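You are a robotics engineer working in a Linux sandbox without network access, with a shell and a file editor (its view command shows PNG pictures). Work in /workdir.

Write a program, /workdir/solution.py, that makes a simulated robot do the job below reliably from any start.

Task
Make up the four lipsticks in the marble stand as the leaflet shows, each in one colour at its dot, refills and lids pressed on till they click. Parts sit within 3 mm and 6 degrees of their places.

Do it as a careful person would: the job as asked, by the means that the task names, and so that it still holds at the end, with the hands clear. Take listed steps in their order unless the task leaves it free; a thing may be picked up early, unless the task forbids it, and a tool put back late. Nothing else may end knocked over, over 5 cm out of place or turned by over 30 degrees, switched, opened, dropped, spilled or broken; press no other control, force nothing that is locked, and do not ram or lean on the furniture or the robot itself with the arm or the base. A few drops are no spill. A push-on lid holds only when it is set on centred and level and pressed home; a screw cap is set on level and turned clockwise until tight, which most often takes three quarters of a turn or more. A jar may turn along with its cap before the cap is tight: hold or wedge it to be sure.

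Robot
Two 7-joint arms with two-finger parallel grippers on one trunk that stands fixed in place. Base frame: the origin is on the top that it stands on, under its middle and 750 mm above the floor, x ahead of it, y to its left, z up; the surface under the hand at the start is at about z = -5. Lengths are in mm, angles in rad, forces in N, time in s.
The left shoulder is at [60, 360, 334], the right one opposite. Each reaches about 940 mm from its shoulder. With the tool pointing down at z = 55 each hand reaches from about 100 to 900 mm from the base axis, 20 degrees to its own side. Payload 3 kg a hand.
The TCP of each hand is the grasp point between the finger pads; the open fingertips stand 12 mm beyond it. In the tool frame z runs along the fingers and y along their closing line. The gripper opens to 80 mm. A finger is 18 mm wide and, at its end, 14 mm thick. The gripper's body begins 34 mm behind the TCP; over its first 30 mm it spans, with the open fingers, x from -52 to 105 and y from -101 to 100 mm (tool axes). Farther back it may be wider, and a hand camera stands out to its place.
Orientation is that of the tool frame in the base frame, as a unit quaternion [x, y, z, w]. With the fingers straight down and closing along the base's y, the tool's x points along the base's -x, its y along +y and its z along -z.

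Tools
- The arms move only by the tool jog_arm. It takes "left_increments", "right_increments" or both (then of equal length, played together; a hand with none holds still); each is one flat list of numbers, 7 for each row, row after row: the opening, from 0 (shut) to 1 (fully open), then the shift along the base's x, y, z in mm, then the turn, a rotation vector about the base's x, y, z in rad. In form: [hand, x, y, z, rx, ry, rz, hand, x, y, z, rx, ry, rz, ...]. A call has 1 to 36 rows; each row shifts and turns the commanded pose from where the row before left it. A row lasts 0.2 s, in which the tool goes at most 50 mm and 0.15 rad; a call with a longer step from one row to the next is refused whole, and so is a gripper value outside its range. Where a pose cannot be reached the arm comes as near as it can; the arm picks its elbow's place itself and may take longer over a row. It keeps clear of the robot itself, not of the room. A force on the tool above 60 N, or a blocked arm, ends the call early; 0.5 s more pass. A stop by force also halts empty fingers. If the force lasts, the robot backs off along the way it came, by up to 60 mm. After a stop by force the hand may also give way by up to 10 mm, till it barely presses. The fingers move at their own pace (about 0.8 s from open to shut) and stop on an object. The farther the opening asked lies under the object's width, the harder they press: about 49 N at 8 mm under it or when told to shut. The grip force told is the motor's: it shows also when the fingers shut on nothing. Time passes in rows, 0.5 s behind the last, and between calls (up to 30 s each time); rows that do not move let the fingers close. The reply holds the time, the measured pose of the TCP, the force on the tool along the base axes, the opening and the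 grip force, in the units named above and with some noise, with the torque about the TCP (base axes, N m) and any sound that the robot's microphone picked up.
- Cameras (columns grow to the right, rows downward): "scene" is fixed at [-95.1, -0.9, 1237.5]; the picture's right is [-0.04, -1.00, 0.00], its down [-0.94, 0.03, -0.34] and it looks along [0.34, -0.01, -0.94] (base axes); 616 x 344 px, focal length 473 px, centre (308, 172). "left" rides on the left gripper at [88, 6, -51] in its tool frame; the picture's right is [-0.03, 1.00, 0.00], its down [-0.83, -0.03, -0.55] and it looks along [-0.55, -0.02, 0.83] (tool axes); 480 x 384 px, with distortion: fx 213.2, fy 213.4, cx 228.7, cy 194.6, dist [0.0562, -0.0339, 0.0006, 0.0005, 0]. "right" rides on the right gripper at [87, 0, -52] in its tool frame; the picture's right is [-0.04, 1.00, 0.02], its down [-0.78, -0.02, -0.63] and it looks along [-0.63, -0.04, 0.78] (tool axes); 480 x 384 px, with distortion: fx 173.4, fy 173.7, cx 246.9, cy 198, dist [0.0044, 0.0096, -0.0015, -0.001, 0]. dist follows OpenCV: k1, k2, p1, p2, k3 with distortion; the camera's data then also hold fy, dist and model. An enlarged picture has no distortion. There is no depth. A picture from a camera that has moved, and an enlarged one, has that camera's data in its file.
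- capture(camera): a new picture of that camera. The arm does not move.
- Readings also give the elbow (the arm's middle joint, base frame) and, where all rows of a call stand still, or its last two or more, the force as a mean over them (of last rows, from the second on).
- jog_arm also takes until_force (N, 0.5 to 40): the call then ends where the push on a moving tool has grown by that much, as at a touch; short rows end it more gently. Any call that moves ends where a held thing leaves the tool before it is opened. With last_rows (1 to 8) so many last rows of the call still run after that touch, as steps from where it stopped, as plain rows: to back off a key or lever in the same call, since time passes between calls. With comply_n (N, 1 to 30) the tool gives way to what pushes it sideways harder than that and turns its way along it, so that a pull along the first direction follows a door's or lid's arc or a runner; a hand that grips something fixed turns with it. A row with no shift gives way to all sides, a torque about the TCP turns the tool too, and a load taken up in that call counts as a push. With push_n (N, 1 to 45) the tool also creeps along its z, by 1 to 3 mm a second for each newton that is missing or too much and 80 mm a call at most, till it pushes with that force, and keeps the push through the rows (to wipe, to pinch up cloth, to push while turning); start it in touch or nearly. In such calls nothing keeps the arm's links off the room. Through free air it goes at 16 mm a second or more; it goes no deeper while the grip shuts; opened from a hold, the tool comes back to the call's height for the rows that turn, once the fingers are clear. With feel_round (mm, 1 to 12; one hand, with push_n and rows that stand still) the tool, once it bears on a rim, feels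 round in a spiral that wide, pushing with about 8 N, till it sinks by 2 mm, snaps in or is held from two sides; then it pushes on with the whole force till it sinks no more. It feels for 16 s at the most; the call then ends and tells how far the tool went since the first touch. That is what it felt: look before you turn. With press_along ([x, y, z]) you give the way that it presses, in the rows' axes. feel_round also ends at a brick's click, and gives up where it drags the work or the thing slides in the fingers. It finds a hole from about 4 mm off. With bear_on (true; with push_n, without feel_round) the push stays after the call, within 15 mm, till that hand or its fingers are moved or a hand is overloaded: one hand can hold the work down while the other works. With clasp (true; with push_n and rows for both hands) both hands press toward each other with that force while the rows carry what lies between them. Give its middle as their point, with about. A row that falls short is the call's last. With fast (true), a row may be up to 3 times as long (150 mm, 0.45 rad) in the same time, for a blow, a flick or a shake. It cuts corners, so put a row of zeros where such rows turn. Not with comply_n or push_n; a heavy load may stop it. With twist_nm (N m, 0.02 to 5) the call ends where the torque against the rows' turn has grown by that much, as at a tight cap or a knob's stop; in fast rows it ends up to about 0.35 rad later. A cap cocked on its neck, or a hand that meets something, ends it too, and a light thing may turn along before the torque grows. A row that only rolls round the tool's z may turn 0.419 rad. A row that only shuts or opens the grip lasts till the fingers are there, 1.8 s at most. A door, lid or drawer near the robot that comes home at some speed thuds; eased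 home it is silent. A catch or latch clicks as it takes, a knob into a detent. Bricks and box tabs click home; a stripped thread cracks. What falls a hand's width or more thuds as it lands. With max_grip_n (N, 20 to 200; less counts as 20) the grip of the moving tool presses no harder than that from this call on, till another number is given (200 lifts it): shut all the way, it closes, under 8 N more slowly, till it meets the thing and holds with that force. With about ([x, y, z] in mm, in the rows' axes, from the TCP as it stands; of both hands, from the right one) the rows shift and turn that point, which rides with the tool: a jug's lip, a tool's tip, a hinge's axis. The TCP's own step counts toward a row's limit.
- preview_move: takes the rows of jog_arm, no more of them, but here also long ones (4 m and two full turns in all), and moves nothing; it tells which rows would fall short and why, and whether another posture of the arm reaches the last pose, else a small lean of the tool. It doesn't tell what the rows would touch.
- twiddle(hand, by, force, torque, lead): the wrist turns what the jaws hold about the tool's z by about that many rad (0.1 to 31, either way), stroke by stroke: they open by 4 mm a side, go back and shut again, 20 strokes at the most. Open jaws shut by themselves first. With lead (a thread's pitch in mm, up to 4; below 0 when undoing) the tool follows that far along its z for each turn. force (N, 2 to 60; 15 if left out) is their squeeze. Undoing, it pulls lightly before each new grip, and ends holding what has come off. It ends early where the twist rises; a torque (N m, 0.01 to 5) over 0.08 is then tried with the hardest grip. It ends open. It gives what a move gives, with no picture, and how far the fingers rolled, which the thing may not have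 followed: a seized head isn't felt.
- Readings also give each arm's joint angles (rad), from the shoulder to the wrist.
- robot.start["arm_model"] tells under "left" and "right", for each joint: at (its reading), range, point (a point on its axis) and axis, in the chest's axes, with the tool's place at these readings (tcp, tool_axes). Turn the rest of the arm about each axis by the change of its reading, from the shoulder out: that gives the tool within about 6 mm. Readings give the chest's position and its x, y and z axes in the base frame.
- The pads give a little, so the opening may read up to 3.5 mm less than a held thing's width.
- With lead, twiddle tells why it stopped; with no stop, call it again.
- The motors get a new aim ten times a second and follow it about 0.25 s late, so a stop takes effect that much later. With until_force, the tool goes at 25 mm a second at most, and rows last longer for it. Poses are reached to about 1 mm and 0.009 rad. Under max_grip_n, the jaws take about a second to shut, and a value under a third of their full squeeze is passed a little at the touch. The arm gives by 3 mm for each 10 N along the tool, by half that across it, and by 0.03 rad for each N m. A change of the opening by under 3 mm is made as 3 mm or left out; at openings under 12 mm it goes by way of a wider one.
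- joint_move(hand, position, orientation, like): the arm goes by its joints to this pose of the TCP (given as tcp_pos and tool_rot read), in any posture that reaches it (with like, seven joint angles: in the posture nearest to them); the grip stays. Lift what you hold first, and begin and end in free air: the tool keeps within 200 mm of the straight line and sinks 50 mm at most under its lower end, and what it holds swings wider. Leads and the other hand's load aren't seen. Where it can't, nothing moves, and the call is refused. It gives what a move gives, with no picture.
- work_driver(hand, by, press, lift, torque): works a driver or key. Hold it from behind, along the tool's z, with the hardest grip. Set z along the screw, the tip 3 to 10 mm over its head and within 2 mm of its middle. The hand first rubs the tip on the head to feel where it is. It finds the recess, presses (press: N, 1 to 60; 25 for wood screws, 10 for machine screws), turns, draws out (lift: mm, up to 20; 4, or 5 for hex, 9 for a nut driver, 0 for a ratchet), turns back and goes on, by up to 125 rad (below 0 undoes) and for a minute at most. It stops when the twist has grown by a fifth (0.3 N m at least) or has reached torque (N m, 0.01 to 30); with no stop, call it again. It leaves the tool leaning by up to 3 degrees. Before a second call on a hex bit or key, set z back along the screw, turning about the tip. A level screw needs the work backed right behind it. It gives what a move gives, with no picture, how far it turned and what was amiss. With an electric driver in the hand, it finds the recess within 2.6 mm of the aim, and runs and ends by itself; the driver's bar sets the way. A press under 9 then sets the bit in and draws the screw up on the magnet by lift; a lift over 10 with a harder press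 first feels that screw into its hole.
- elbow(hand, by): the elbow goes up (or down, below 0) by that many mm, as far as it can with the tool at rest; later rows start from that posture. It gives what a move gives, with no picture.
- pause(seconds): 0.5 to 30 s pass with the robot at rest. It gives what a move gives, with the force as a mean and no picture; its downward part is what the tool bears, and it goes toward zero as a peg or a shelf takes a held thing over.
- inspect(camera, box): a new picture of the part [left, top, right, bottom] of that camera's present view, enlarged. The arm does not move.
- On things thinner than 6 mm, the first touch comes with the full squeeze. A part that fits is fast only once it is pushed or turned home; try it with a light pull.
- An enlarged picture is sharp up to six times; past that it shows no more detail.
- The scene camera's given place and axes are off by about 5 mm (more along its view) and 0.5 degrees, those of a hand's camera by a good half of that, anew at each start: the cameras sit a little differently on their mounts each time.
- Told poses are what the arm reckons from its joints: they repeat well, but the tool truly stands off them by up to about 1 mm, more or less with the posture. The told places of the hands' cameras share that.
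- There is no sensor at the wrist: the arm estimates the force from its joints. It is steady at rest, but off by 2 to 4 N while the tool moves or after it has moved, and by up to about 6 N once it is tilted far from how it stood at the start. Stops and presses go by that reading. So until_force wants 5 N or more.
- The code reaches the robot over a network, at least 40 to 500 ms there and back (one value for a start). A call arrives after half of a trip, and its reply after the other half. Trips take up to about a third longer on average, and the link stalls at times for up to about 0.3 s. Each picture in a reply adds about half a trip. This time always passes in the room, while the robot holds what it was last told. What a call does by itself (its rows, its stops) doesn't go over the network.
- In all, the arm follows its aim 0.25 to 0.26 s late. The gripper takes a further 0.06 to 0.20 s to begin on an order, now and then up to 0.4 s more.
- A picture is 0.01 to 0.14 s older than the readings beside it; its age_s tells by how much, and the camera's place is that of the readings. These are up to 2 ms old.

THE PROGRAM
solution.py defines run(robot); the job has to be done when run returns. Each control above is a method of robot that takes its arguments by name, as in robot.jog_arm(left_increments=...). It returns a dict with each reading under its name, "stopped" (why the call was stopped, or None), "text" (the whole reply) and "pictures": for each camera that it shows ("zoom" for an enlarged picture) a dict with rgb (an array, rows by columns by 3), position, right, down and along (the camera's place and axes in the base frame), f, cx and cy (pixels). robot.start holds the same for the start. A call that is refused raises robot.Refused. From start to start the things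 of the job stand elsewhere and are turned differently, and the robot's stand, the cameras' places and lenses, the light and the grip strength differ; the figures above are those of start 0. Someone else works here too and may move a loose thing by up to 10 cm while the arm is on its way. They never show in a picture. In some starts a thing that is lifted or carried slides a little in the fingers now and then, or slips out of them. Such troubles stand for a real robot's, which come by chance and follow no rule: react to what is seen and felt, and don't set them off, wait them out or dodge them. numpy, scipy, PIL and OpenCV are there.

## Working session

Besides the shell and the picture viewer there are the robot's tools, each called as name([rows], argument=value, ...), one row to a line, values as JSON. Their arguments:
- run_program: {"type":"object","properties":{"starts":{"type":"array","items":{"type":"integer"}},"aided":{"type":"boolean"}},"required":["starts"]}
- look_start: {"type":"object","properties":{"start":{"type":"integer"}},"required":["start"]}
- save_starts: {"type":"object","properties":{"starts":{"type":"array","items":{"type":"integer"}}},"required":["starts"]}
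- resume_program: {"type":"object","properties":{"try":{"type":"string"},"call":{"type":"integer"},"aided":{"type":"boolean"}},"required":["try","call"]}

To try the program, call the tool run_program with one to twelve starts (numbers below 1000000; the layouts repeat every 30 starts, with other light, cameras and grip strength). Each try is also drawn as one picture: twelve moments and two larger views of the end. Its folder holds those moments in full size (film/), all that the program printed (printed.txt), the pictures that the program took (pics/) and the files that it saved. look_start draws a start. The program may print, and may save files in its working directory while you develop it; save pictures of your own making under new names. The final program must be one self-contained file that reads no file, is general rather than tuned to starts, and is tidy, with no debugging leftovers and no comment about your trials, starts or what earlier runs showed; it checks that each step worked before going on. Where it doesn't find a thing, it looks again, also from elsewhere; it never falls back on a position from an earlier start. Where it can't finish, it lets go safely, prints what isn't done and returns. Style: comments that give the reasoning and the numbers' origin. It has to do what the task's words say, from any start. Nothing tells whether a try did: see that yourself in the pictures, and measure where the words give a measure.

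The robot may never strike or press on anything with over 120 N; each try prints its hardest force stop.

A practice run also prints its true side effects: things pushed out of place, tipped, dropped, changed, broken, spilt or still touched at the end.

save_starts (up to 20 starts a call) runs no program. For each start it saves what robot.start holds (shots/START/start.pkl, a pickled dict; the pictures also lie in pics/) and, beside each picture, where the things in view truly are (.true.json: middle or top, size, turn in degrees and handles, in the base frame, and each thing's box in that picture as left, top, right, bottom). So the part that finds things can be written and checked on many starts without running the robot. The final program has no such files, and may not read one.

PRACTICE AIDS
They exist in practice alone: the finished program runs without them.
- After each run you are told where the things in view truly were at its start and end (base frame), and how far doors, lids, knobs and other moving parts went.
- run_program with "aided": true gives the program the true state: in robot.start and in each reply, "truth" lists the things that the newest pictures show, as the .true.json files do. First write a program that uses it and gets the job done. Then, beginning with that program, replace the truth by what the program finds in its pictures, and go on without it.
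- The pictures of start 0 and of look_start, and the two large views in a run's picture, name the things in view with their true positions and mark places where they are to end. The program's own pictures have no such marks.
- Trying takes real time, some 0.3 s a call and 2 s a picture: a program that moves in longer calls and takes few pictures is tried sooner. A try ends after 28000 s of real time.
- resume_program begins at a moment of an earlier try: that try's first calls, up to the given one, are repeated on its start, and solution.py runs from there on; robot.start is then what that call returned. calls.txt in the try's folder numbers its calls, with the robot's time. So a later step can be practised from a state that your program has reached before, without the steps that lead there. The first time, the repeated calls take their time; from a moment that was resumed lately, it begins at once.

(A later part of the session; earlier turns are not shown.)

```bash
cd /workdir/dev/src; cat 60_finding.py 70_planning.py
```

```text
# ------------------------------------------------------------ finding things


class TopView(Picture):
    """Pictures from one place, joined and seen as by a camera there that looks straight down."""

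    def __init__(self, pictures, low, high, z, cell):
        eye = pictures[0].pose.p
        rows, columns = np.int32((np.array(high) - low)[:2] / cell)
        super().__init__(np.zeros((rows, columns, 3), np.float32), (eye[2] - z) / cell,
                         np.array([high[1] - eye[1], high[0] - eye[0]]) / cell, Pose(eye, frame(-UP, [0, -1, 0])))
        self.cell, self.valid = cell, np.zeros((rows, columns), bool)
        self.grid = np.stack(np.meshgrid(np.arange(columns), np.arange(rows)), axis=-1)
        places = self.on_level(self.grid, z)
        for picture in pictures:
            seen, rgb = self.mask(picture.shows, z), picture.sample(picture.project(places))
            shared = seen & self.valid
            if shared.sum() > 100:   # each picture has its own exposure
                rgb *= np.median((self.rgb[shared] + 1) / (rgb[shared] + 1))
            self.rgb[seen], self.valid[seen] = rgb[seen], True
        if self.valid.any():
            self.rgb[~self.valid] = np.median(self.rgb[self.valid][::7], axis=0)
        self.value = self.rgb.max(axis=-1)
        self.level = np.median(self.value[::4, ::4])
        stride = int(10 / cell)
        self.table_light = cv2.resize(ndimage.percentile_filter(self.value[::stride, ::stride], 45, 21), (columns, rows)) + 1
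        self.like = likeness(self.rgb, self.table_light)

    def mask(self, test, z):
        """A test of places on the level z, for all pixels (worked out for every third)."""
        coarse = test(self.on_level(self.grid[::3, ::3] + 1, z))
        return np.kron(coarse, np.ones((3, 3), bool))[:self.size[1], :self.size[0]]

    def blobs(self, mask, least, most):
        """Patches with an area (mm^2) between the bounds, the largest first, each as its pixels."""
        labels = ndimage.label(mask)[0]
        patches = [np.argwhere(labels[window] == k + 1)[:, ::-1] + [window[1].start, window[0].start]
                   for k, window in enumerate(ndimage.find_objects(labels))]
        return sorted((p for p in patches if least < len(p) * self.cell ** 2 < most), key=len, reverse=True)


def find_stand(view, room):
    """Any two coloured dots at a multiple of the pitch suggest a stand; its other dots and its holes confirm it."""
    known = room.stand
    top = known.pose.p[2] if known else room.table + Stand.SIZE[2]
    tinted = view.like[..., :4].sum(axis=-1)
    spots = [view.on_level(blob.mean(axis=0), top) for blob in view.blobs(tinted > 0.3, 50, 330)]
    guesses = []
    for (a, b), (i, j) in itertools.product(itertools.permutations(spots, 2), itertools.combinations(range(4), 2)):
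        scale = np.linalg.norm(b - a) / (Stand.DOTS[j, 0] - Stand.DOTS[i, 0])
        if not 0.85 < scale < 1.15:
            continue
        axes = frame(UP, b - a)
        pose = Pose((a + b) / 2 - axes @ (Stand.DOTS[i] + Stand.DOTS[j]) * scale / 2, axes)
        if known:   # its size then tells its distance
            pose.p, scale = view.pose.p + (pose.p - view.pose.p) * known.scale / scale, known.scale
        dots, holes, marble = (view.sample(view.project(pose.world((centres[:, None] + radius * ROUND) * scale)))
                               for centres, radius in ((Stand.DOTS, 5), (Stand.HOLES, 6), (Stand.HOLES, 19)))
        like = likeness(dots, view.level).mean(axis=1)
        colours = known.colours if known else max(itertools.permutations(range(4)),
                                                  key=lambda order: like[range(4), order].sum())
        # Whether it is empty or filled, a hole is darker than the marble in its green.
        darker = ramp(holes[..., 1].mean(axis=1) / np.percentile(marble[..., 1], 70), 0.95, 0.6)
        guesses.append((like[range(4), colours].sum() + darker.sum(), Stand(pose, scale, colours)))
    for score, stand in sorted(guesses, key=lambda guess: -guess[0])[:3]:
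        stand, support = fit(stand, view, (9, 9, 9, 0, 0, 0.05), 3.0, [stand.seat(*key) for key in room.seated])
        if score > (4.5 if known else 6.4) and support > 0.3:
            return stand
    return None


def find_leaflet(view, room):
    """The leaflet's foot is the nearest sharp, straight line that is much longer than stand or rack."""
    light = np.log(view.value + 10)
    yaws, across, ahead = np.radians(np.arange(-30, 30, 0.3)), np.arange(-480.0, 480, 4), np.arange(250.0, 700)
    flat = np.stack(np.meshgrid(ahead, across, [room.table + 3], indexing="ij"), axis=-1)[:, :, 0]
    sharpness = np.abs(ndimage.gaussian_filter(light, (0.8, 1.5), order=(1, 0))) / view.cell
    sharpness[~ndimage.binary_erosion(view.valid, iterations=4)] = 0
    lined = np.array([cv2.remap(sharpness, np.float32(view.project(flat @ turn(UP * yaw).T)), None, cv2.INTER_LINEAR)
                      for yaw in yaws])
    lined = ramp(ndimage.maximum_filter1d(lined, 3, axis=1), 0.02, 0.05)
    share = ndimage.uniform_filter1d(lined, 90, axis=2, mode="constant")   # over 360 mm
    at_yaw, at_ahead, at_across = np.nonzero(share > max(0.93 * share.max(), 0.7))
    if not len(at_yaw):
        return None
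    middles = ahead[at_ahead] * np.cos(yaws[at_yaw]) - across[at_across] * np.sin(yaws[at_yaw])
    k = int(np.median(at_yaw[middles < middles.min() + 40]))
    row = at_ahead[at_yaw == k].min() + 2
    # The printed frame runs along just above the foot; with it, the line's ends stand out from things beside it.
    along = np.minimum(lined[k, row - 2:row + 3].max(axis=0), lined[k, row + 6:row + 18].max(axis=0))
    gain = np.cumsum(along - 0.5)
    first, last = np.unravel_index(np.argmax(np.triu(gain - gain[:, None])), (len(gain),) * 2)
    # The line is that of the shadow, 4 mm before the board's edge, which is 4 mm off the table.
    foot = turn(UP * yaws[k]) @ [ahead[row] + 4, (across[first] + across[last]) / 2 + 2, room.table + 4]
    return Leaflet(Pose(foot, turn(UP * (yaws[k] - np.pi / 2))), across[last] - across[first] + 4)


def table_in(view, room):
    """The pixels that show the table, and neither the leaflet's drawings nor the room beyond."""
    blank = 30.0   # the leaflet has no drawings up to this height
    return view.valid & view.mask(
        lambda places: (room.tabletop().distance(places) < blank) & ~room.leaflet.box.hides(view.pose.p, places),
        room.table + blank)


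def find_rack(view, room):
    """The rack is the dark block of its size: its outline is tried at all places and turns."""
    scale = room.stand.scale
    near = room.rack.pose.p if room.rack else room.leaflet.pose.world([0, -60, 0])
    near = np.array([*near[:2], room.table + Rack.SIZE[2] * scale / 2])
    light = np.log(view.value + 10)
    slopes = np.dstack([ndimage.gaussian_filter(light, 0.7 / view.cell, order=order) for order in ((0, 1), (1, 0))])
    # All sharp edges count alike, and the soft ones of shadows not at all.
    slopes = unit(slopes) * ramp(np.linalg.norm(slopes, axis=-1, keepdims=True) / view.cell, 0.03, 0.07)
    slopes[~view.valid | view.mask(lambda places: np.linalg.norm(places - near, axis=-1) > 400, near[2])] = 0
    stride, half = round(1.6 / view.cell), 100
    slopes = np.float32(cv2.GaussianBlur(slopes, (0, 0), 2.5 / view.cell))[::stride, ::stride]
    slopes = np.pad(slopes, ((half, half), (half, half), (0, 0)))
    guesses = []
    for yaw in np.radians(np.arange(0, 180, 2.5)):
        rack = Rack(Pose(near, turn(UP * yaw)), scale)
        points, normals, _ = rack.outline(view)
        offsets = np.round((view.project(rack.pose.world(points)) - view.project(near)) / stride)
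        kernel = np.zeros((2 * half + 1, 2 * half + 1, 2), np.float32)
        kernel[tuple(np.int32(np.clip(offsets + half, 0, 2 * half)).T[::-1])] = normals
        _, score, _, at = cv2.minMaxLoc(cv2.matchTemplate(slopes, kernel, cv2.TM_CCORR))
        guesses.append((score, rack.at(Pose(view.on_level(np.array(at) * stride, near[2]), rack.pose.R))))
    score, rack = max(guesses, key=lambda guess: guess[0])
    rack, support = fit(rack, view, (5, 5, 0, 0, 0, 0.05), 7.0, [room.stand.box])
    return rack if support > 0.4 else None


def resting_ways(place, room):
    """How a part may rest near a place: (kind, axis, height of its middle, sunk, hole or None, odds)."""
    scale, stand = room.stand.scale, room.stand
    floors = [(room.table, 1.0)] + [(thing.box.pose.p[2] + thing.box.half[2], 0.9) for thing in (stand, room.rack)
                                    if thing and thing.box.distance(place) < 40]
    for kind in KINDS:
        part = Part(kind, 0, None, scale)
        for floor, odds in floors:
            yield kind, UP, floor + part.length / 2, 0.0, None, odds
            if kind != "refill":
                yield kind, -UP, floor + part.length / 2, 0.0, None, odds * 0.95
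            for axis in ROUND:
                yield kind, axis, floor + part.radius, 0.0, None, odds
        holes = [(stand.seat(kind, colour).pose.p, stand.pose.p[2] + SEATS["lid"] * scale * (kind != "case"))
                 for colour in range(4) if (kind, colour) not in room.seated
                 and (kind == "case" or ("case", colour) in room.seated)]
        if kind == "refill" and room.rack:
            holes += [(foot, room.table + Rack.SIZE[2] * scale) for foot in room.rack.pose.world(Rack.FLOORS * scale)]
        for foot, rim in holes:
            if np.linalg.norm(foot - place) < 130:
                yield kind, UP, foot[2] + part.length / 2, rim - foot[2], foot, 1.05


def explain(view, evidence, colour, blob, room):
    """The parts that could make a coloured blob, as (score, share of the best possible score, part, sunk)."""
    half, play = int(85 / view.cell), int(18 / view.cell)
    spot = blob.mean(axis=0)
    corner = np.int32(spot) - half
    windows = {look: cv2.getRectSubPix(evidence[colour if look == TINT else look], (2 * (half + play) + 1,) * 2,
                                       tuple(np.float64(corner + half))) for look in (TINT, GOLD, BLACK)}
    windows[PLAIN] = np.maximum(windows[TINT], -0.1)   # a bore shows the part's colour, or is dark
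    blocks, guesses = room.blocks(), []
    for kind, axis, z, sunk, hole, odds in resting_ways(view.on_level(spot, room.table + 25), room):
        part = Part(kind, colour, None, room.stand.scale)
        tint_at = part.length * (0.82 if kind == "refill" else 0.5)
        foot = view.on_level(spot, z + axis[2] * (tint_at - part.length / 2)) - axis * tint_at
        part.pose = Pose(foot, frame_about(axis))
        canvas = part.paint(view, corner, (2 * half + 1,) * 2, sunk)
        x, y, width, height = cv2.boundingRect(np.uint8(canvas >= 0))
        canvas = canvas[y:y + height, x:x + width]
        scores = sum(cv2.matchTemplate(window[y:y + height + 2 * play, x:x + width + 2 * play],
                                       np.float32(canvas == look), cv2.TM_CCORR) for look, window in windows.items())
        _, score, _, at = cv2.minMaxLoc(scores)
        part.pose = part.pose.shifted(view.on_level(spot + at - play, z) - view.on_level(spot, z))
        if hole is not None:
            possible = np.linalg.norm(part.pose.p - hole) < 9
        else:
            under = part.middle - UP * (part.length / 2 if axis[2] else part.radius)
            possible = (min(box.distance(under + 6 * UP) for box in blocks) > 0
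                        and min(under[2] - room.table, *(box.distance(under) for box in blocks)) < 2)
        if possible and not room.leaflet.box.hides(view.pose.p, part.middle, -2.0):
            guesses.append((score * odds, score / np.isin(canvas, (TINT, GOLD)).sum(), part, sunk))
    return sorted(guesses, key=lambda guess: -guess[0])


def find_parts(view, room):
    """The loose parts in a view, as {key: (part, how sure)}: each blob gets the part that explains it best."""
    stand, eye = room.stand, view.pose.p
    ignored = ~table_in(view, room)
    known = np.zeros(view.valid.shape, np.uint8)
    for part in room.seated_parts():
        known |= part.paint(view, (0, 0), known.shape, stand.pose.p[2] - part.pose.p[2]) >= 0
    for spot in Stand.DOTS:
        cv2.fillConvexPoly(known, np.int32(view.project(stand.pose.world((spot + Stand.DOT_RADIUS * ROUND) * stand.scale))), 1)
    fringe = cv2.getStructuringElement(cv2.MORPH_ELLIPSE, (2 * int(2.5 / view.cell) + 1,) * 2)
    ignored |= cv2.dilate(known, fringe) > 0

    # A pixel speaks for a look that it is like and against one that it is not. Glints, above all
    # narrow ones, may be gold, and where stand or rack are seen, they may be hiding the rest of a part.
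    tinted, glint = view.like[..., :4].sum(axis=-1), ramp(view.value / view.table_light, 1.1, 1.35)
    glint += glint - ndimage.grey_opening(glint, int(9 / view.cell))
    evidence = [1.3 * view.like[..., colour] + 0.4 * tinted - 0.7 for colour in range(4)]
    evidence.append(np.minimum(1.7 * view.like[..., GOLD] + 0.8 * glint * (1 - tinted) - 0.7, 1))
    evidence.append(0.8 * view.like[..., BLACK] - 0.3)
    for block in filter(None, (stand, room.rack)):
        covered = view.mask(lambda places: block.box.hides(eye, places), room.table)
        evidence[BLACK][covered] = 0
        for plane in evidence:
            plane[covered] = np.maximum(plane[covered], -0.15)

    found = {}
    blobs = [(colour, blob) for colour in range(4) for blob in view.blobs(
        ndimage.binary_opening((view.like[..., colour] > 0.5) & ~ignored, iterations=int(1.2 / view.cell)), 22, 9000)]
    while blobs:
        blobs.sort(key=lambda entry: len(entry[1]))
        colour, blob = blobs.pop()
        for plane in evidence:
            plane[ignored] = -0.1
        guesses = [guess for guess in explain(view, evidence, colour, blob, room) if guess[1] > 0.18]
        rivals = []
        for score, share, part, sunk in guesses:
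            if score > 0.8 * guesses[0][0] and len(rivals) < 5 and not any(
                    part.kind == rival.kind and part.axis @ rival.axis > 0.8 for _, _, rival, _ in rivals):
                part, support = fit(part, view, (3, 3, 0, 0, 0, 0.1), 3.0, room.blocks() + room.seated_parts())
                rivals.append((score / guesses[0][0] + 0.7 * support, share + support, part, sunk))
        if not rivals:
            continue
        _, sureness, part, sunk = max(rivals, key=lambda rival: rival[0])
        if sureness < 0.85:
            continue
        if sureness > found.get(part.key, (None, 0))[1]:
            found[part.key] = part, sureness
        ignored |= cv2.dilate(np.uint8(part.paint(view, (0, 0), known.shape, sunk) >= 0), fringe) > 0
        blobs = [(c, b[~ignored[b[:, 1], b[:, 0]]]) for c, b in blobs + [(colour, blob)]]
        blobs = [(c, b) for c, b in blobs if 22 < len(b) * view.cell ** 2 and len(b) < len(blob)]
    return found


# ------------------------------------------------------ reaching and travelling

# The robot's own fixed parts: the head's round foot, its bar and mast, and the arms' base plates.
TRUNK = [Box.between((-54, -32, -20), (54, 32, 68)), Box.between((-40, -54, -20), (40, 54, 68)),
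         Box.between((-115, -23, 88), (73, 23, 113)), Box.between((-100, -20, 110), (15, 20, 1000)),
         Box.between((-105, 258, -20), (162, 455, 0)), Box.between((-105, -455, -20), (162, -258, 0))]
TRAVEL_GAP = 12.0     # kept from everything in moves by the joints
TRAVEL_FLOOR = 45.0   # with that gap, it clears an upright lid that was put down unseen
LINK_GAP = 8.0        # always kept between the robot's parts, whose shapes are known only roughly
# The robot's own check keeps about this much from the other arm's fixed base, and from its links.
ARM_GAPS = np.where(np.arange(len(BALLS)) < 3, 13.0, 28.0)


def least(distances, count):
    """For each of count poses, the smallest of all its distances."""
    return np.min([np.full(count, 200.0)] + [d.reshape(count, -1).min(axis=1) for d in distances if d.size], axis=0)


class Hand:
    """The shape of a gripper at some opening, with what it holds, at a row of poses."""

    def __init__(self, arm, places, axes, opening, load=None):
        self.places, self.axes = np.reshape(places, (-1, 3)), np.reshape(axes, (-1, 3, 3))
        self.fingers, self.body, self.loads = finger_boxes(opening), arm.body, [load] if load else []
        tips = np.vstack([finger_points(round(opening))] + [part.surface() for part in self.loads])
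        # The body's shape is known less well than the fingers', so it gets 3 mm more room.
        self.extra = np.repeat([0.0, 3.0], [len(tips), len(arm.body_points)])
        self.points = np.vstack([tips, arm.body_points]) @ self.axes.transpose(0, 2, 1) + self.places[:, None]

    def gap(self, boxes, points=np.zeros((0, 3)), radii=0.0):
        """Per pose, the free room between the hand and some boxes and points (or balls)."""
        local = (points - self.places[:, None]) @ self.axes
        return least([box.distance(self.points) - self.extra for box in boxes if box.distance(self.places).min() < 220]
                     + [solid.distance(local) - radii for solid in self.fingers + self.loads]
                     + [box.distance(local) - radii - 3.0 for box in self.body], len(self.places))

    def gap_to(self, other):
        """The same, to another hand at one pose."""
        pose = Pose(other.places[0], other.axes[0])
        boxes = [box.carried(pose) for box in other.fingers + other.body]
        return self.gap(boxes, np.vstack([box.edges() for box in boxes]))

    def lowest(self):
        return (self.points[..., 2] - self.extra).min(axis=1)


@functools.lru_cache(maxsize=None)
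def finger_points(opening):
    return np.vstack([box.edges(4) for box in finger_boxes(opening)])


def downward(place, yaw):
    """The tool pointing down, its camera looking toward that yaw."""
    return Pose(place, frame(-UP, -heading(yaw)))


def backed(pose, distance):
    return pose.shifted(-distance * pose.R[:, 2])


class Mover:
    """Finds postures and ways for the arms that keep clear of the room and of each other."""

    def __init__(self, arms, room):
        self.arms, self.room = arms, room
        self.chance = np.random.default_rng(0)

    def partner(self, arm):
        return next(other for other in self.arms if other is not arm)

    def fixtures(self):
        return TRUNK + self.room.blocks() + ([self.room.wall()] if self.room.leaflet else [])

    def room_gap(self, hand, but=()):
        points = np.vstack([box.edges() for box in self.fixtures()] + [part.surface() for part in self.room.parts(but)])
        near = np.linalg.norm(points - hand.places[:, None], axis=-1).min(axis=0) < 170
        return hand.gap(self.fixtures(), points[near])

    def robot_gap(self, arm, joints, opening, load=None, partner_joints=None):
        """Per posture, the room left to the robot's other parts, and between the links and the room."""
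        partner = self.partner(arm)
        places, axes, balls = arm.kinematics.forward(joints)
        place, axis, (others,) = partner.kinematics.forward(partner.joints if partner_joints is None else partner_joints)
        hand, other = Hand(arm, places, axes, opening, load), Hand(partner, place, axis, partner.opening)
        radii, wide = BALL_RADII + LINK_GAP, BALL_RADII + ARM_GAPS
        gaps = [hand.gap_to(other), hand.gap([], others, wide), hand.gap([], balls[:, :7], radii[:7]),
                np.linalg.norm(balls[:, :, None] - others, axis=-1) - BALL_RADII[:, None] - wide,
                np.linalg.norm(balls[:, 11:, None] - balls[:, None, :5], axis=-1) - radii[11:, None] - BALL_RADII[:5],
                balls[:, 6:, 2] - radii[6:] - self.room.table - TRAVEL_FLOOR]
        gaps += [box.distance(balls[:, 6:]) - radii[6:] for box in self.fixtures()]
        gaps += [box.carried(Pose(place[0], axis[0])).distance(balls) - wide for box in partner.body]
        return least(gaps, len(places))

    def reach(self, arm, poses, opening, partner_joints=None, limit=np.inf):
        """The best posture for the first pose from which straight moves lead to the others, and its cost."""
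        postures = [arm.kinematics.postures(pose) for pose in poses]
        if not all(map(len, postures)):
            return None, np.inf
        first = postures[0]
        chain = [later[np.argmin(np.linalg.norm(first[:, None] - later, axis=-1), axis=1)] for later in postures]
        jump = np.max([np.abs(later - first).max(axis=1) for later in chain], axis=0)
        costs = (np.max([arm.kinematics.strain(later) for later in chain], axis=0) + 10 * ramp(jump, 0.4, 0.9)
                 + 0.05 * np.abs(first - arm.joints).sum(axis=1))
        for k in np.argsort(costs)[:60:3]:
            if costs[k] > min(limit, 9.0):
                break
            if self.robot_gap(arm, np.array([later[k] for later in chain]), opening, None, partner_joints).min() > 2:
                return first[k], costs[k]
        return None, np.inf

    def is_clear(self, arm, way, tight):
        """Whether the arm can pass through a list of postures. It may have little room at those in tight."""
        def gaps_at(joints):
            hand = Hand(arm, *arm.kinematics.forward(joints)[:2], arm.opening, arm.load)
            # Until the leaflet has been found, the hands keep above its greatest height.
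            floor = self.room.table + (TRAVEL_FLOOR if self.room.leaflet else 320)
            gaps = [self.room_gap(hand), self.robot_gap(arm, joints, arm.opening, arm.load) + LINK_GAP / 2, hand.lowest() - floor]
            if self.partner(arm).load:
                gaps.append(hand.gap([], self.partner(arm).held.surface()))
            return np.min(gaps, axis=0), hand.points

        for start, end in zip(way, way[1:]):
            gaps, points = gaps_at(np.vstack([tight, np.linspace(start, end, int(np.abs(end - start).max() / 0.06) + 3)]))
            # Next to a tight posture, the gap need only grow with the distance from it.
            needed = [gaps[k] - 1.5 + 0.04 * np.linalg.norm(points - points[k], axis=-1).max(axis=1) for k in range(len(tight))]
            if np.any(gaps < np.minimum(TRAVEL_GAP, np.min(needed, axis=0))):
                return False
        return True

    def raised(self, arm, joints, lift):
        places, axes, _ = arm.kinematics.forward(joints)
        postures = arm.kinematics.postures(Pose(places[0] + lift * UP, axes[0]))
        return min(postures, key=lambda posture: np.linalg.norm(posture - joints), default=joints)

    def find_way(self, arm, goal):
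        """Straight or over the things if that is clear; else ways grow from both ends until two meet."""
        ends = [arm.joints, goal]
        if self.is_clear(arm, ends, ends):
            return ends
        for lift in (50, 130):
            above = [self.raised(arm, joints, lift) for joints in ends]
            for detour in (above[1:], above[:1], above):
                if self.is_clear(arm, [arm.joints, *detour, goal], ends):
                    return [arm.joints, *detour, goal]
        trees = [[[joints]] for joints in ends]
        for attempt in range(600):
            side = attempt % 2
            aim = self.chance.dirichlet((1, 1, 1)) @ [*ends, self.parked(arm)] + self.chance.normal(0, 0.3 + attempt / 600, 7)
            aim = np.clip(aim, arm.kinematics.low + 0.1, arm.kinematics.high - 0.1)
            way = min(trees[side], key=lambda way: np.linalg.norm(way[-1] - aim))
            way = [*way, way[-1] + (aim - way[-1]) * min(1, 0.6 / np.linalg.norm(aim - way[-1]))]
            if self.is_clear(arm, way[-2:], ends):
                trees[side].append(way)
                rest = min(trees[1 - side], key=lambda rest: np.linalg.norm(rest[-1] - way[-1]))
                if self.is_clear(arm, [way[-1], rest[-1]], ends):
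                    return rest + way[::-1] if side else way + rest[::-1]
        raise Setback(f"the {arm.hand} arm finds no clear way")

    def travel(self, arm, goal):
        way = self.find_way(arm, goal)
        for start, end in zip(way, way[1:]):
            # joint_move keeps the tool near a straight line, so a wide arc is given to it in pieces.
            places = arm.kinematics.forward(np.linspace(start, end, 9))[0]
            bulge = np.linalg.norm(places - np.linspace(places[0], places[-1], 9), axis=1).max()
            for joints in np.linspace(start, end, int(np.sqrt(bulge / 35)) + 2)[1:]:
                if np.abs(joints - arm.joints).max() > 0.004:
                    arm.take_posture(joints)

    @staticmethod
    @functools.lru_cache(maxsize=None)
    def parked(arm):
        """High up before its own shoulder: out of the scene camera's view of the table and of the other arm's way."""
        postures = arm.kinematics.postures(downward([400, 0.9 * arm.kinematics.shoulder[1], 620], 0))
        return postures[np.argmin(arm.kinematics.strain(postures))]

    def park(self, *arms):
        for arm in arms:
            if np.abs(arm.joints - self.parked(arm)).max() > 0.1:
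                self.travel(arm, self.parked(arm))

    def choose(self, options, but=(), limit=np.inf):
        """The cheapest option that hand and arm have room for, or None.

        Sets its posture, for the first of its poses, and the widest of its openings that fits.
        """
        best, best_cost = None, limit
        rests = {arm: self.parked(self.partner(arm)) for arm in self.arms}
        for option in sorted(options, key=lambda option: option.cost):
            if option.cost + 0.3 > best_cost:
                break
            places, axes = [pose.p for pose in option.poses], [pose.R for pose in option.poses]
            rooms = []
            for play in option.plays:
                hand = Hand(option.arm, places, axes, option.width + 2 * play)
                gap = self.room_gap(hand, but).min() if hand.lowest().min() > self.room.table else -1
                rooms.append((gap >= 1, min(gap, play) + 0.2 * play, min(gap, play), play))
                if gap >= play - 1 or gap < -8:
                    break
            fits, _, gap, play = max(rooms)
            cost = option.cost + 5 * ramp(gap, 5, 0) ** 2
            if not fits or cost > best_cost:
                continue
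            option.opening = option.width + 2 * play
            option.posture, effort = self.reach(option.arm, option.poses, option.opening, rests[option.arm], best_cost - cost)
            cost += effort
            if cost < best_cost and option.sequel:
                cost += option.sequel()
            if cost < best_cost:
                best, best_cost = option, cost
        if best:
            best.cost = best_cost
        return best

    def go(self, option):
        self.park(self.partner(option.arm))
        self.travel(option.arm, option.posture)


@dataclasses.dataclass
class Option:
    """One way of doing something with a hand: the poses it passes in straight moves, and its price."""

    arm: Arm
    poses: list
    cost: float = 0.0
    width: float = 0.0          # of what is between the fingers
    plays: tuple = (20.0,)      # room beside it on either side, the most wanted first
    sequel: object = None       # a function that prices what has to follow
    grip: tuple = None
    opening: float = None
    posture: np.ndarray = None
```

```bash
cd /workdir/dev/src; cat 75_grasps.py
```

```text
# ------------------------------------------------------ ways to hold and place

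HOVER = 60.0       # a look is taken from this far before a grip
TIP_GAP = 1.5      # between the fingertips and what a part lies on
RUN_UP = 4.0       # between the fingertips and a part that they are to push
YAWS = np.radians(np.arange(0, 360, 15))
PLAYS = (7.0, 4.5, 3.0, 2.0)
LEANS = np.radians([0, 12, -12, 24, -24])   # of the tool, about the fingers' closing line
MORE_LEANS = np.setdiff1d(np.radians(np.arange(-60, 61, 6)), LEANS)

GENTLE = 20.0      # N; the lightest grip, used wherever a pad may touch a bullet

# The span is what the open fingers have to pass, with one of the plays on either side.
Grip = collections.namedtuple("Grip", "pose span cost squeeze plays", defaults=[200, PLAYS])


def top_grip_height(part):
    """Where the TCP is on a part held from its top: the fingertips stay 5 mm clear of what it goes into."""
    sleeve_foot = (SEATS["lid"] - SEATS["refill"]) * part.scale
    return {"case": part.length - 2, "refill": sleeve_foot + 5 + FINGERTIP, "lid": part.length - 6}[part.kind]


def top_grip(part, roll):
    return part.pose @ downward(UP * top_grip_height(part), roll)


def held_by_top(load):
    """Held so that it can be put in: foot first, with the fingertips well back from the foot."""
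    return load.axis[2] < -0.85 and load.pose.local(np.zeros(3))[2] > top_grip_height(load) - (4, 4, 9)[KINDS.index(load.kind)]


def is_before(arm, grip):
    return arm.pose.near(backed(grip, HOVER), 20, 0.2)


def fingers_fit(pose, opening, solids):
    """A quick test, before the whole hand is tried."""
    return all(solid.distance(pose.world(finger_points(round(opening)))).min() > 0.8 for solid in solids)


def hidden_share(arm, pose, points, screens):
    eye = (pose @ arm.camera.mount).p
    return np.any([screen.hides(eye, points) for screen in screens if screen.distance(points).min() < 100]
                  + [np.zeros(len(points), bool)], axis=0).mean()


def standing_grips(part, leans):
    upright = part.axis[2] > 0
    place = part.pose.world(UP * (top_grip_height(part) if upright else 1.0))
    for yaw, lean in itertools.product(YAWS, leans):
        axes = frame(-part.axis if upright else part.axis, heading(yaw)) @ turn([0, lean, 0])
        corner = FINGERTIP * (np.cos(lean) - 1) + PAD_HALF * np.sin(abs(lean))   # a leaning pad reaches this much lower
        yield Grip(Pose(place + corner * UP, axes), 2 * part.radius, 6 * abs(lean))


def lowered(part, place, axes, span):
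    """The pose with the place between the pads and the fingertips off what the part lies on, if there is one.

    With it comes a cost for a shallow grip: the pads' rounded tips may squeeze a part out.
    """
    lowest = (finger_points(round(span + 10)) @ axes[2]).min() + place[2]
    depth = max((part.middle[2] - part.radius + TIP_GAP - lowest) / -axes[2, 2], 0)
    if depth < FINGERTIP - 3:
        yield Pose(place - depth * axes[:, 2], axes), 4 * ramp(FINGERTIP - depth, 6.5, 3)


def crosswise_grips(part, leans):
    """Across a lying part's foot, or, if need be askew, across its middle."""
    down = frame(part.axis, -UP)[:, 0]
    # At the foot, the pads leave a refill's sleeve and 25 mm of the others free for the second hand.
    free_from = (SEATS["lid"] - SEATS["refill"]) * part.scale if part.kind == "refill" else part.length - 25
    twists = [(roll, 0) for roll in (0, 7, -7, 13, -13)] + [(0, skew) for skew in (15, -15, 30, -30, 42, -42)]
    for side, lean, (roll, skew) in itertools.product((-1, 1), leans, np.radians(twists)):
        axes = turn(part.axis * roll + down * skew) @ frame(down, side * part.axis) @ turn([0, lean, 0])
        at_foot = min(free_from - PAD_HALF - 2.5 - 8 * abs(lean), 8.0)
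        for height in [0.48 * part.length] + ([] if skew else [at_foot]):
            span = 2 * (part.radius_at(height + 4) + PAD_HALF * np.sin(abs(skew))) / np.cos(skew)
            cost = 4 * abs(lean) + 10 * abs(roll) + 6 * abs(skew) + 0.3 * (side > 0) + 3 * (height != at_foot)
            for pose, shallow in lowered(part, part.pose.world(UP * height), axes, span):
                yield Grip(pose, span, cost + shallow, GENTLE if skew else 200)


def lengthwise_grips(part, leans):
    """Where no finger fits beside a lying part, it is taken by its ends."""
    down = frame(part.axis, -UP)[:, 0]
    for skew, aside in itertools.product(np.radians(np.arange(-20, 21, 4)), np.arange(-6, 6.1, 1.5)):
        along = turn(down * skew) @ part.axis
        across = np.cross(along, down)
        middle = part.middle + aside * across
        # How far each pad reaches onto its end of the part.
        overlap = min(PAD_HALF + 0.6 * part.radius_at(z) - abs((part.pose.world(z * UP) - middle) @ across)
                      for z in (0, part.length))
        span = np.ptp(part.surface() @ along)
        for side, lean in itertools.product((-1, 1), leans if overlap > 2.5 else ()):
            cost = 10 + 4 * (abs(lean) + abs(skew) + ramp(overlap, 8, 2) ** 2)
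            for pose, shallow in lowered(part, middle, frame(down, side * across) @ turn([0, lean, 0]), span):
                yield Grip(pose, span, cost + shallow, GENTLE, PLAYS[:2])


def pushing_poses(part, way):
    """Poses, with their costs, that have the shut fingertips just off the table behind a lying part."""
    rear = part.middle + ((part.surface() - part.middle) @ way).min() * way - part.radius * UP
    side = np.cross(UP, way)
    for yaw, lean in itertools.product(YAWS[::2], np.radians([0, 10, -10, 23, -23, 42])):
        axes = turn(UP * yaw) @ frame(-UP, way) @ turn([0, lean, 0])
        points = finger_points(3) @ axes.T
        tips = points[points[:, 2] < points[:, 2].min() + 1.5 * part.radius]
        place = rear - ((tips @ way).max() + RUN_UP) * way - (tips @ side).mean() * side + (TIP_GAP - tips[:, 2].min()) * UP
        for aside in (0, 3.5, -3.5, 7, -7):
            yield Pose(place + aside * side, axes), 3 * abs(lean) + 3 * abs(np.sin(2 * yaw)) + 0.2 * abs(aside)


class Planner:
    """Chooses grips, handovers and places."""

    def __init__(self, mover):
        self.mover, self.room = mover, mover.room
        self.spurned = []   # poses at which something went wrong; others are preferred from then on

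    def failures(self, pose):
        return sum(pose.near(bad, 15, 0.6) for bad in self.spurned)

    def grudge(self, pose):
        return 2.5 * self.failures(pose)

    def view(self, place, heights, arms=None, yaws=YAWS):
        """A pose from which a hand's camera sees the place in the middle of its picture."""
        options = []
        for arm, (rank, height), yaw in itertools.product(arms or self.mover.arms, enumerate(heights), yaws):
            lens = arm.camera.mount.p
            # 30 degrees off the vertical, the parts show their sides and their gold does not glare.
            back = (height - lens[2]) * np.tan(np.radians(30)) - lens[0]
            options.append(Option(arm, [downward(place + height * UP - back * heading(yaw), yaw)], 0.7 * rank,
                                  plays=(arm.opening / 2,)))
        return self.mover.choose(options)

    def grasp(self, part):
        """Poses: for the look, the grip, and lifted."""
        screens, sequels = self.room.blocks() + self.room.parts([part.key]), {}
        neighbours = [solid for solid in screens if solid.distance(part.middle) < 70]

        def sequel(arm, grip):
            load = as_load(part, grip.pose)
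            name = (arm, round(grip.span), *np.round(load.axis, 1), round(load.pose.local(np.zeros(3))[2] / 3))
            if name not in sequels:
                if held_by_top(load):
                    insertion = self.insertion(arm, load)
                    sequels[name] = min(0.5 * insertion.cost, 5) if insertion else 6
                else:
                    sequels[name] = 0 if self.handover_rolls(arm, load, grip.span) else 4
            return sequels[name] + 4 * hidden_share(arm, backed(grip.pose, HOVER), part.surface()[18::3], screens)

        best, families = None, [standing_grips] if abs(part.axis[2]) > 0.75 else [crosswise_grips, lengthwise_grips]
        for (leans, good_enough), family in itertools.product([(LEANS, 14), (MORE_LEANS, 19)], families):
            if not best or best.cost > good_enough:
                best = self.mover.choose([
                    Option(arm, [backed(grip.pose, HOVER), *(grip.pose.shifted(lift * UP) for lift in (0, 20, 75))],
                           grip.cost + self.grudge(grip.pose) - is_before(arm, grip.pose), grip.span, grip.plays,
                           functools.partial(sequel, arm, grip), grip)
                    for grip in family(part, leans)
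                    if fingers_fit(grip.pose, grip.span + 2 * grip.plays[-1], neighbours) and self.failures(grip.pose) < 2
                    for arm in self.mover.arms],
                    [part.key], best.cost if best else np.inf) or best
        return best

    def nudge(self, part):
        """Poses for the look, behind a hemmed-in lying part, and on to where the shut fingers have pushed it."""
        if abs(part.axis[2]) > 0.3:
            return None
        surface = part.surface()
        solids = [solid for solid in self.mover.fixtures() + self.room.parts([part.key]) if solid.distance(part.middle) < 220]

        def gaps(shift):
            return np.array([solid.distance(surface + shift).min() for solid in solids])

        # A slot between two blocks lets a part out only along itself.
        ways = [*ROUND, *(side * box.pose.R[:, 0] for box in self.room.blocks() for side in (-1, 1))]
        wanted = np.array([80 if solid in TRUNK else 30 for solid in solids])
        pushes = [(4 * ramp(gaps(length * way), wanted, -2).sum() + length / 100, length, way)
                  for way, length in itertools.product(ways, (25, 50, 85, 120))
                  if all(np.all(gaps(step * way) > np.minimum(gaps(0), 2) - 2.5) for step in np.arange(length, 0, -12))]
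        for _, length, way in sorted(pushes, key=lambda push: push[0])[:80]:
            options = []
            for start, cost in pushing_poses(part, way):
                poses = [backed(start, HOVER), *(start.shifted(step * way) for step in np.linspace(0, length + RUN_UP, 5))]
                if self.failures(start) < 2 and all(fingers_fit(pose, 3, solids) for pose in poses[1::2]):
                    options += [Option(arm, poses, cost + self.grudge(start) - is_before(arm, start), plays=(1.5,))
                                for arm in self.mover.arms]
            best = self.mover.choose(options, [part.key])
            if best:
                return best
        return None

    def handover_rolls(self, giver, load, width):
        """The other hand's grips on the top of the load, in the giver's frame, that leave room between the hands."""
        grips = [top_grip(load.at(Pose(load.pose.p, frame(load.axis, [0, 1, 0]))), roll) for roll in YAWS[::2]]
        poses = [backed(grip, back) for grip in grips for back in (0, HOVER / 2, HOVER)]
        places, axes = [pose.p for pose in poses], [pose.R for pose in poses]
        gaps = least([Hand(self.mover.partner(giver), places, axes, 2 * (load.radius + play)).gap_to(
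            Hand(giver, np.zeros(3), np.eye(3), width + 2 * play)) for play in (0, PLAYS[0])], len(grips))
        return [grip for grip, gap in zip(grips, gaps) if gap > 3.5] if abs(load.axis[1]) < 0.15 else []

    def handover(self, giver):
        """Postures for the giver and, a little before its grip, the taker; or None."""
        taker, load = self.mover.partner(giver), giver.load
        grips = self.handover_rolls(giver, load, giver.opening)
        side = np.sign(taker.kinematics.shoulder[1])
        # The tool is to point down as far as the part's direction lets it; a coaxial one may roll freely.
        in_hand = [Pose(load.middle, frame(load.axis, down))
                   for down in ([UP] if abs(load.axis[2]) < 0.97 else ROUND[::9])]

        def strain(arm, pose):
            return arm.kinematics.strain(arm.kinematics.postures(pose)).min(initial=20)

        meetings = []
        # Low is preferred: a part that slips then does not roll far.
        for hold, x, y, z, yaw, rise in itertools.product(in_hand, (300, 380, 460), (-70, 70), (150, 220, 320),
                                                          (-0.5, 0, 0.5), (0.0, 0.45, 0.8)):
            toward = np.cos(rise) * heading(side * np.pi / 2 + yaw) + np.sin(rise) * UP
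            pose = Pose([x, y, self.room.table + z], frame(toward, -UP)) @ hold.inverse()
            cost = strain(giver, pose) + z / 150 + np.linalg.norm(pose.p - giver.pose.p) / 1000
            if cost < 7:
                # With the fingers crossed, the taker's camera sees a slide best and its pads undo a swing.
                meetings += [(cost + strain(taker, backed(pose @ grip, HOVER / 2)) - abs(grip.R[1, 0]), pose, pose @ grip)
                             for grip in grips]
        for cost, give, take in sorted(meetings, key=lambda meeting: meeting[0])[:400]:
            paths = {giver: [give, backed(give, 40)], taker: [backed(take, HOVER), take]}
            hands = [Hand(arm, [pose.p for pose in path], [pose.R for pose in path], 40) for arm, path in paths.items()]
            if any(min(self.mover.room_gap(hand).min(), hand.lowest().min() - self.room.table - TRAVEL_FLOOR) < 20
                   for hand in hands):
                continue
            giving = self.mover.reach(giver, paths[giver], giver.opening, self.mover.parked(taker), 5)[0]
            taking = None if giving is None else self.mover.reach(taker, paths[taker], 40, giving, 5)[0]
            if taking is not None:
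                return giving, taking
        return None

    def mouth(self, part):
        """How far over its seat a part's foot is when it first meets the hole, the case or the bullet."""
        kind = KINDS.index(part.kind)
        below = self.room.stand.seat(KINDS[kind - 1], part.colour)
        top = below.pose.p[2] + below.length if kind else self.room.stand.pose.p[2]
        return top - self.room.stand.seat(*part.key).pose.p[2]

    def insertion(self, arm, load):
        """Poses: for the look from over the seat, half way, and home."""
        seat, others = self.room.stand.seat(*load.key), self.room.parts([load.key])
        tallest = max([self.room.table + TRAVEL_FLOOR + 5] + [part.pose.p[2] + part.length for part in self.room.seated_parts()])
        # From 22 mm up, the part does not hide the mouth from the camera.
        lift = max(self.mouth(load) + 22, tallest + 10 - seat.pose.p[2])
        marks = seat.pose.world(self.mouth(load) * UP / 2 + 15 * ROUND[::6])
        screens = [part for part in others if part.colour != load.colour]
        options = []
        for yaw in YAWS:
            home = setting_down(load, seat.pose.p, UP, downward(seat.pose.p, yaw).R)
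            above = home.shifted(lift * UP)
            options.append(Option(arm, [above, home.shifted(20 * UP), home],
                                  2 * hidden_share(arm, above, marks, screens) + self.grudge(home), 2 * load.radius, (5.0, 3.0)))
        return self.mover.choose(options, but=[load.key])

    def free_place(self, arm):
        """Poses over and at a place on the table with room all round the held part."""
        load, room = arm.load, self.room
        spots = np.array(list(itertools.product(range(180, 520, 20), range(-320, 321, 20), [room.table + 10])))
        free = np.min([solid.distance(spots) for solid in self.mover.fixtures() + room.parts()], axis=0)
        free = np.minimum(free, room.leaflet.box.distance(spots) - 45)
        costs = 6 * ramp(free, 75, 35) + np.linalg.norm(spots - arm.pose.p, axis=1) / 300 + 2 * ramp(spots[:, 0], 300, 150)
        options = []
        for k, yaw in itertools.product([k for k in np.argsort(costs)[:60:3] if free[k] > 35], YAWS[::2]):
            axes = downward(spots[k], yaw).R
            axis = axes @ load.axis
            # A case or lid is stood on its foot if the hand can lean that far; a slim refill only if it is upright.
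            stands = axis[2] > 0.85 if load.kind == "refill" else not -0.85 < axis[2] < 0.45
            axis = np.sign(axis[2]) * UP if stands else unit(axis * [1, 1, 0])
            middle = [*spots[k, :2], room.table + (load.length / 2 if axis[2] else load.radius)]
            pose = setting_down(load, middle - axis * load.length / 2, axis, axes)
            pose = pose.shifted(UP * max(room.table + 1.5 - Hand(arm, pose.p, pose.R, arm.opening + 12).lowest()[0], 0))
            options.append(Option(arm, [pose.shifted(75 * UP), pose], costs[k], arm.opening, (6.0,)))
        return self.mover.choose(options)


def setting_down(load, foot, axis, axes):
    """The tool pose, turned as little as may be from the axes, that gives a held part that foot and axis."""
    axes = swing(axes @ load.axis, axis) @ axes
    return Pose(foot - axes @ load.pose.p, axes)
```

```bash
cd /workdir/dev/src; cat 80_eyes.py
```

```text
# ------------------------------------------------------------------- looking

WORK_AREA = np.array([(-60.0, -600.0), (720.0, 600.0)])   # all of the table that the arms can work on
TABLE_TINT = (0.97, 1.0, 1.04)                            # the grey table, next to the marble's white
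TIP_REACH = FINGERTIP + 0.4                               # the TCP over a surface when a touch stops it


def spread(low, high, z, step):
    return np.array(list(itertools.product(np.arange(low[0], high[0], step), np.arange(low[1], high[1], step), [z])))


def marble(stand):
    return stand.pose.world(spread((-100, -28), (100, 28), 0, 4) * stand.scale)


class Eyes:
    """Keeps the room's model true to what the cameras see."""

    def __init__(self, link, planner):
        self.planner, self.mover, self.room = planner, planner.mover, planner.room
        self.scene = Camera(link, "scene")

    def overview(self, camera):
        return camera.tiles(spread(*WORK_AREA, self.room.table, 40), 0.85)

    def top_view(self, pictures, middle=None, radius=0.0):
        if middle is None:
            return TopView(pictures, *WORK_AREA, self.room.table + 10, 0.8)
        return TopView(pictures, middle[:2] - radius, middle[:2] + radius, self.room.table + 10, 0.6 if radius < 150 else 0.8)

    def go_and_see(self, place, heights, arms=None, yaws=YAWS):
        """Bring a hand's camera over a place. Returns that arm, or None if none gets there."""
        option = self.planner.view(place, heights, arms, yaws)
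        if option:
            self.mover.go(option)
        return option and option.arm

    def some_yaws(self):
        """Sides picked by chance, so that a second look does not meet the same glare."""
        return self.mover.chance.choice(YAWS, 4, replace=False)

    def note_blocks(self, view):
        room = self.room
        room.stand = room.stand or find_stand(view, room)
        room.leaflet = room.leaflet or find_leaflet(view, room)
        if room.stand and room.leaflet:
            room.rack = find_rack(view, room) or room.rack

    def note_stand(self, seen):
        """It may have been moved, but not up or down."""
        self.room.stand = seen.at(Pose([*seen.pose.p[:2], self.room.stand.pose.p[2]], frame(UP, seen.pose.R[:, 0])))

    def note_parts(self, view):
        """Parts that are wholly in the view replace what was known of them and of their places."""
        noted = []
        for key, (part, _) in find_parts(view, self.room).items():
            columns, rows = np.int32(np.clip(view.project(part.surface()), 0, view.size - 1)).T
            if np.mean(view.valid[rows, columns] & view.shows(part.surface())) > 0.9 and key not in self.room.seated:
                self.room.loose = {other.key: other for other in self.room.loose.values() if part.distance(other.middle) > 4}
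                self.room.loose[key] = part
                noted.append(key)
        return noted

    def get_to_know(self):
        """Find everything, and measure the cameras, the set's scale and the table's height."""
        room, middle = self.room, spread((150, -300), (450, 300), self.room.table, 10)
        room.stand = room.leaflet = room.rack = None
        self.mover.park(*self.mover.arms)
        tiles = self.overview(self.scene)
        self.scene.balance(tiles, middle, TABLE_TINT)
        view = self.top_view(tiles)
        self.note_blocks(view)
        for arm in self.mover.arms:
            if not (room.stand and room.leaflet and room.rack) and self.go_and_see(np.array([400.0, 0, 0]), [400], [arm], [0]):
                pictures = self.overview(arm.camera)
                arm.camera.balance(pictures, middle, TABLE_TINT)
                self.note_blocks(self.top_view(pictures))
        if not (room.stand and room.leaflet):
            raise Setback("the stand or the leaflet is not to be seen")
        self.note_parts(view)
        self.calibrate_hands()

        self.mover.park(*self.mover.arms)
        picture = self.scene.look_at(ball(room.stand.middle, 160))
        seen = find_stand(self.top_view([picture], room.stand.middle, 200), room)
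        if seen:
            self.scene.balance(tiles + [picture], marble(seen))
            correction = scene_correction(picture.pose, seen, room.stand)
            self.scene.correction @= correction
            for tile in tiles:
                tile.pose @= correction
            view = self.top_view(tiles)
            room.leaflet, room.loose = find_leaflet(view, room) or room.leaflet, {}
            self.note_blocks(view)
            self.note_parts(view)

    def calibrate_hands(self):
        """Each hand looks at the stand from high up, then from lower down and turned either way."""
        room, views = self.room, []
        for arm in self.mover.arms:
            facing = np.arctan2(*(room.stand.middle - arm.kinematics.shoulder)[1::-1])
            for heights, turns in (((230, 190), (0, -0.4, 0.4)), ((115, 160), (1.3, 1.0, 1.6)), ((115, 160), (-1.3, -1.0, -1.6))):
                if self.go_and_see(room.stand.middle, heights, [arm], facing + np.array(turns)):
                    picture, seen = self.sight_stand(arm)
                    views.append((arm.hand, picture, seen))
                    room.stand = seen
        corrections, stand, worst = calibrate(views, room.stand, self.touch_stand(self.mover.arms[-1]))
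        if worst > 2.5 or len(views) < 5:
            raise Setback("the hands' views of the stand do not agree")
        room.stand, room.table = stand, stand.pose.p[2] - Stand.SIZE[2] * stand.scale
        for arm in self.mover.arms:
            arm.camera.correction @= corrections[arm.hand]

    def sight_stand(self, arm):
        for radius in (130, 300):
            middle = self.room.stand.middle
            picture = arm.camera.look_at(middle + (self.room.stand.box.edges() - middle) * radius / 115,
                                         middle + (radius - 80) * ROUND)
            if not self.room.seated:
                arm.camera.balance([picture], marble(self.room.stand))
            seen = find_stand(self.top_view([picture], middle, radius + 15), self.room)
            if seen:
                return picture, fit(seen, picture, (5, 5, 5, 0.005, 0.005, 0.03), 2.0, self.room.seated_parts())[0]
        raise Lost("the stand is not where it was")

    def touch_stand(self, arm):
        """The height of the stand's top, by a light touch of the shut fingers between its dots."""
        spot = self.room.stand.pose.world([0, -8, TIP_REACH])
        option = self.mover.choose([Option(arm, [downward(spot + lift * UP, yaw) for lift in (70, 8)], plays=(5.0,))
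                                    for yaw in YAWS])
        if not option:
            raise Setback("there is no room to touch the stand")
        arm.set_opening(0)
        self.mover.go(option)
        arm.line(Pose(spot + 20 * UP, option.poses[0].R))
        left = arm.feel_to(Pose(spot - 18 * UP, option.poses[0].R), 2.0)
        top = arm.pose.p[2] - TIP_REACH
        arm.line(option.poses[0])
        arm.set_opening(FULL_OPENING / 2)
        if left < 1.5:
            raise Setback("the fingers did not meet the stand")
        return top

    def survey(self):
        """With the arms out of the way, all things anew from the scene camera."""
        self.mover.park(*self.mover.arms)
        view = self.top_view(self.overview(self.scene))
        seen = find_stand(view, self.room)
        if seen and not seen.pose.near(self.room.stand.pose, 8, 0.02):
            self.note_stand(seen)
        self.note_blocks(view)
        self.note_parts(view)

    def missing(self):
        there = self.room.seated | set(self.room.loose) | {arm.load.key for arm in self.mover.arms if arm.load}
        return set(itertools.product(KINDS, range(4))) - there

    def look_round(self, place):
        place = np.array([*place[:2], self.room.table])
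        arm = self.go_and_see(place, (210, 280), yaws=self.some_yaws()) or self.go_and_see(place, (210, 280))
        if arm:
            self.note_parts(self.top_view(arm.camera.tiles(place + 150 * ROUND, 1.0), place, 210))

    def search(self, wanted):
        """The hands look over the table, first under the scene camera, to which a case there is only a glare."""
        spots = [(170, 120), (170, -120), (400, 0), (400, 250), (400, -250), (260, 420), (260, -400),
                 (20, 150), (20, -150), (580, 400), (580, -330)]
        for spot in sorted(spots, key=lambda spot: np.linalg.norm(spot - self.scene.pose.p[:2] - [150, 0])):
            if wanted & self.missing():
                self.look_round(spot)

    def look_closely(self, arm, key):
        """The part before the hand, to a fraction of a millimetre, and its neighbours."""
        room, expected = self.room, self.room.loose[key]
        picture = arm.camera.look_at(ball(expected.middle, 55))
        if room.rack and room.rack.box.distance(expected.middle) < 45:
            rack, support = fit(room.rack, picture, (2, 2, 0, 0, 0, 0.01), 4.0, room.parts() + [room.stand.box])
            room.rack = rack if support > 0.5 else room.rack
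        if room.leaflet.box.distance(expected.middle) < 45:
            leaflet, support = fit(room.leaflet, picture, (0, 2, 0, 0, 0, 0.005), 4.0, room.parts() + room.blocks()[:-1],
                                   room.leaflet.pose.R)
            room.leaflet = leaflet if support > 0.6 else room.leaflet
        del room.loose[key]
        known = key in self.note_parts(self.top_view([picture], expected.middle, 110))
        if known or all(other.distance(expected.middle) > 4 for other in room.loose.values()):
            part, support = fit(room.loose.get(key, expected), picture, (3, 3, 0.4, 0.02, 0.02, 0.1), 2.0 if known else 5.0,
                                room.blocks() + room.parts([key]))
            if support > (0.3 if known else 0.6):
                room.loose[key] = part
                return
        room.loose.pop(key, None)
        self.look_round(expected.middle)
        raise Setback(f"the {expected} is not where it was")

    def see_load(self, holder, picture):
        """How the part really sits in the fingers; it may have slid or swung between the pads."""
        expected, axes = holder.held, holder.pose.R
        screens = [box.carried(holder.pose) for box in holder.blinds()]
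        best, best_support = fit(expected, picture, (0.7, 0.7, 1.0, 0.01, 0.02, 0.01), 2.0, screens, axes)
        # One picture tells distance poorly, so a slide has to explain it clearly better than none.
        to_beat = best_support + 0.12
        slides = [Pose(slide, np.eye(3)) for slide in (np.zeros(3), *(7 * ROUND[::6, [0, 2, 1]]))]
        swings = [Pose(np.zeros(3), turn([0, way * angle, 0])) for angle in np.arange(0.2, 1.5, 0.2) for way in (-1, 1)]
        for change in slides + swings:
            if best_support > 0.85:
                break
            part, support = fit(expected.at(holder.pose @ change @ holder.load.pose), picture,
                                (5, 1.5, 5, 0.02, 0.2, 0.02), 4.0, screens, axes)
            if support > max(best_support, to_beat):
                best, best_support = part, support
        if best_support < 0.45:
            raise Setback(f"the {expected} is not to be made out in the {holder.hand} hand")
        holder.load = best.at(holder.pose.inverse() @ best.pose)

    def see_stand(self, arm, picture):
        room = self.room
        screens = room.parts() + ([arm.held] if arm.load else [])
        stand, support = fit(room.stand, picture, (4, 4, 1, 0.002, 0.002, 0.03), 5.0, screens)
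        # Glare can wash out the dots; then a part that sits in the stand may vouch for its place.
        if support < 0.5 and not any(self.see_seated(arm, picture, stand, key)[1] > 0.7 for key in room.seated):
            self.note_stand(self.sight_stand(arm)[1])
            raise Setback("the stand has been moved")
        self.note_stand(stand)
        return stand

    def see_seated(self, arm, picture, stand, key, slack=(1, 1, 0, 0, 0, 0)):
        """A part in its seat, and its support. A case has nearly a millimetre of play in its hole."""
        screens = [stand.box] + self.room.parts([key]) + ([arm.held] if arm.load else [])
        return fit(stand.seat(*key), picture, slack, 3.0, screens)

    def see_seat(self, arm):
        """Where the held part's foot has to go. Part and seat are in one picture, so the camera's errors cancel."""
        kind, colour = arm.load.key
        picture = arm.camera.look_at(ball(self.room.stand.seat("case", colour).middle, 48),
                                     ball(arm.held.middle, arm.load.length / 2 + 8))
        self.see_load(arm, picture)
        stand = self.see_stand(arm, picture)
        foot = stand.seat(kind, colour).pose.p
        if kind == "case":
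            return foot
        expected = stand.seat(KINDS[KINDS.index(kind) - 1], colour)
        below, support = self.see_seated(arm, picture, stand, expected.key)
        if support < 0.3:
            self.check_home(arm, expected.key)
            raise Setback(f"the {expected} is hard to make out from this side")
        return foot + below.pose.p - expected.pose.p

    def check_home(self, arm, key):
        """A part counts as seated only while it is seen so, from here or else from one of two other sides."""
        for look in range(3):
            seat = self.room.stand.seat(*key)
            if not look or self.go_and_see(seat.middle, (110, 150), [arm], self.some_yaws()):
                picture = arm.camera.look_at(ball(self.room.stand.seat("case", key[1]).middle, 48), ball(seat.middle, 36))
                stand = self.see_stand(arm, picture)
                part, support = self.see_seated(arm, picture, stand, key, (1, 1, 5, 0.02, 0.02, 0))
                if support > 0.4 and part.pose.near(stand.seat(*key).pose, 2.5, 0.08):   # inside the task's 3 mm and 6 degrees
                    return
        self.room.seated.remove(key)
        raise Lost(f"the {seat} does not sit in its place")
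```

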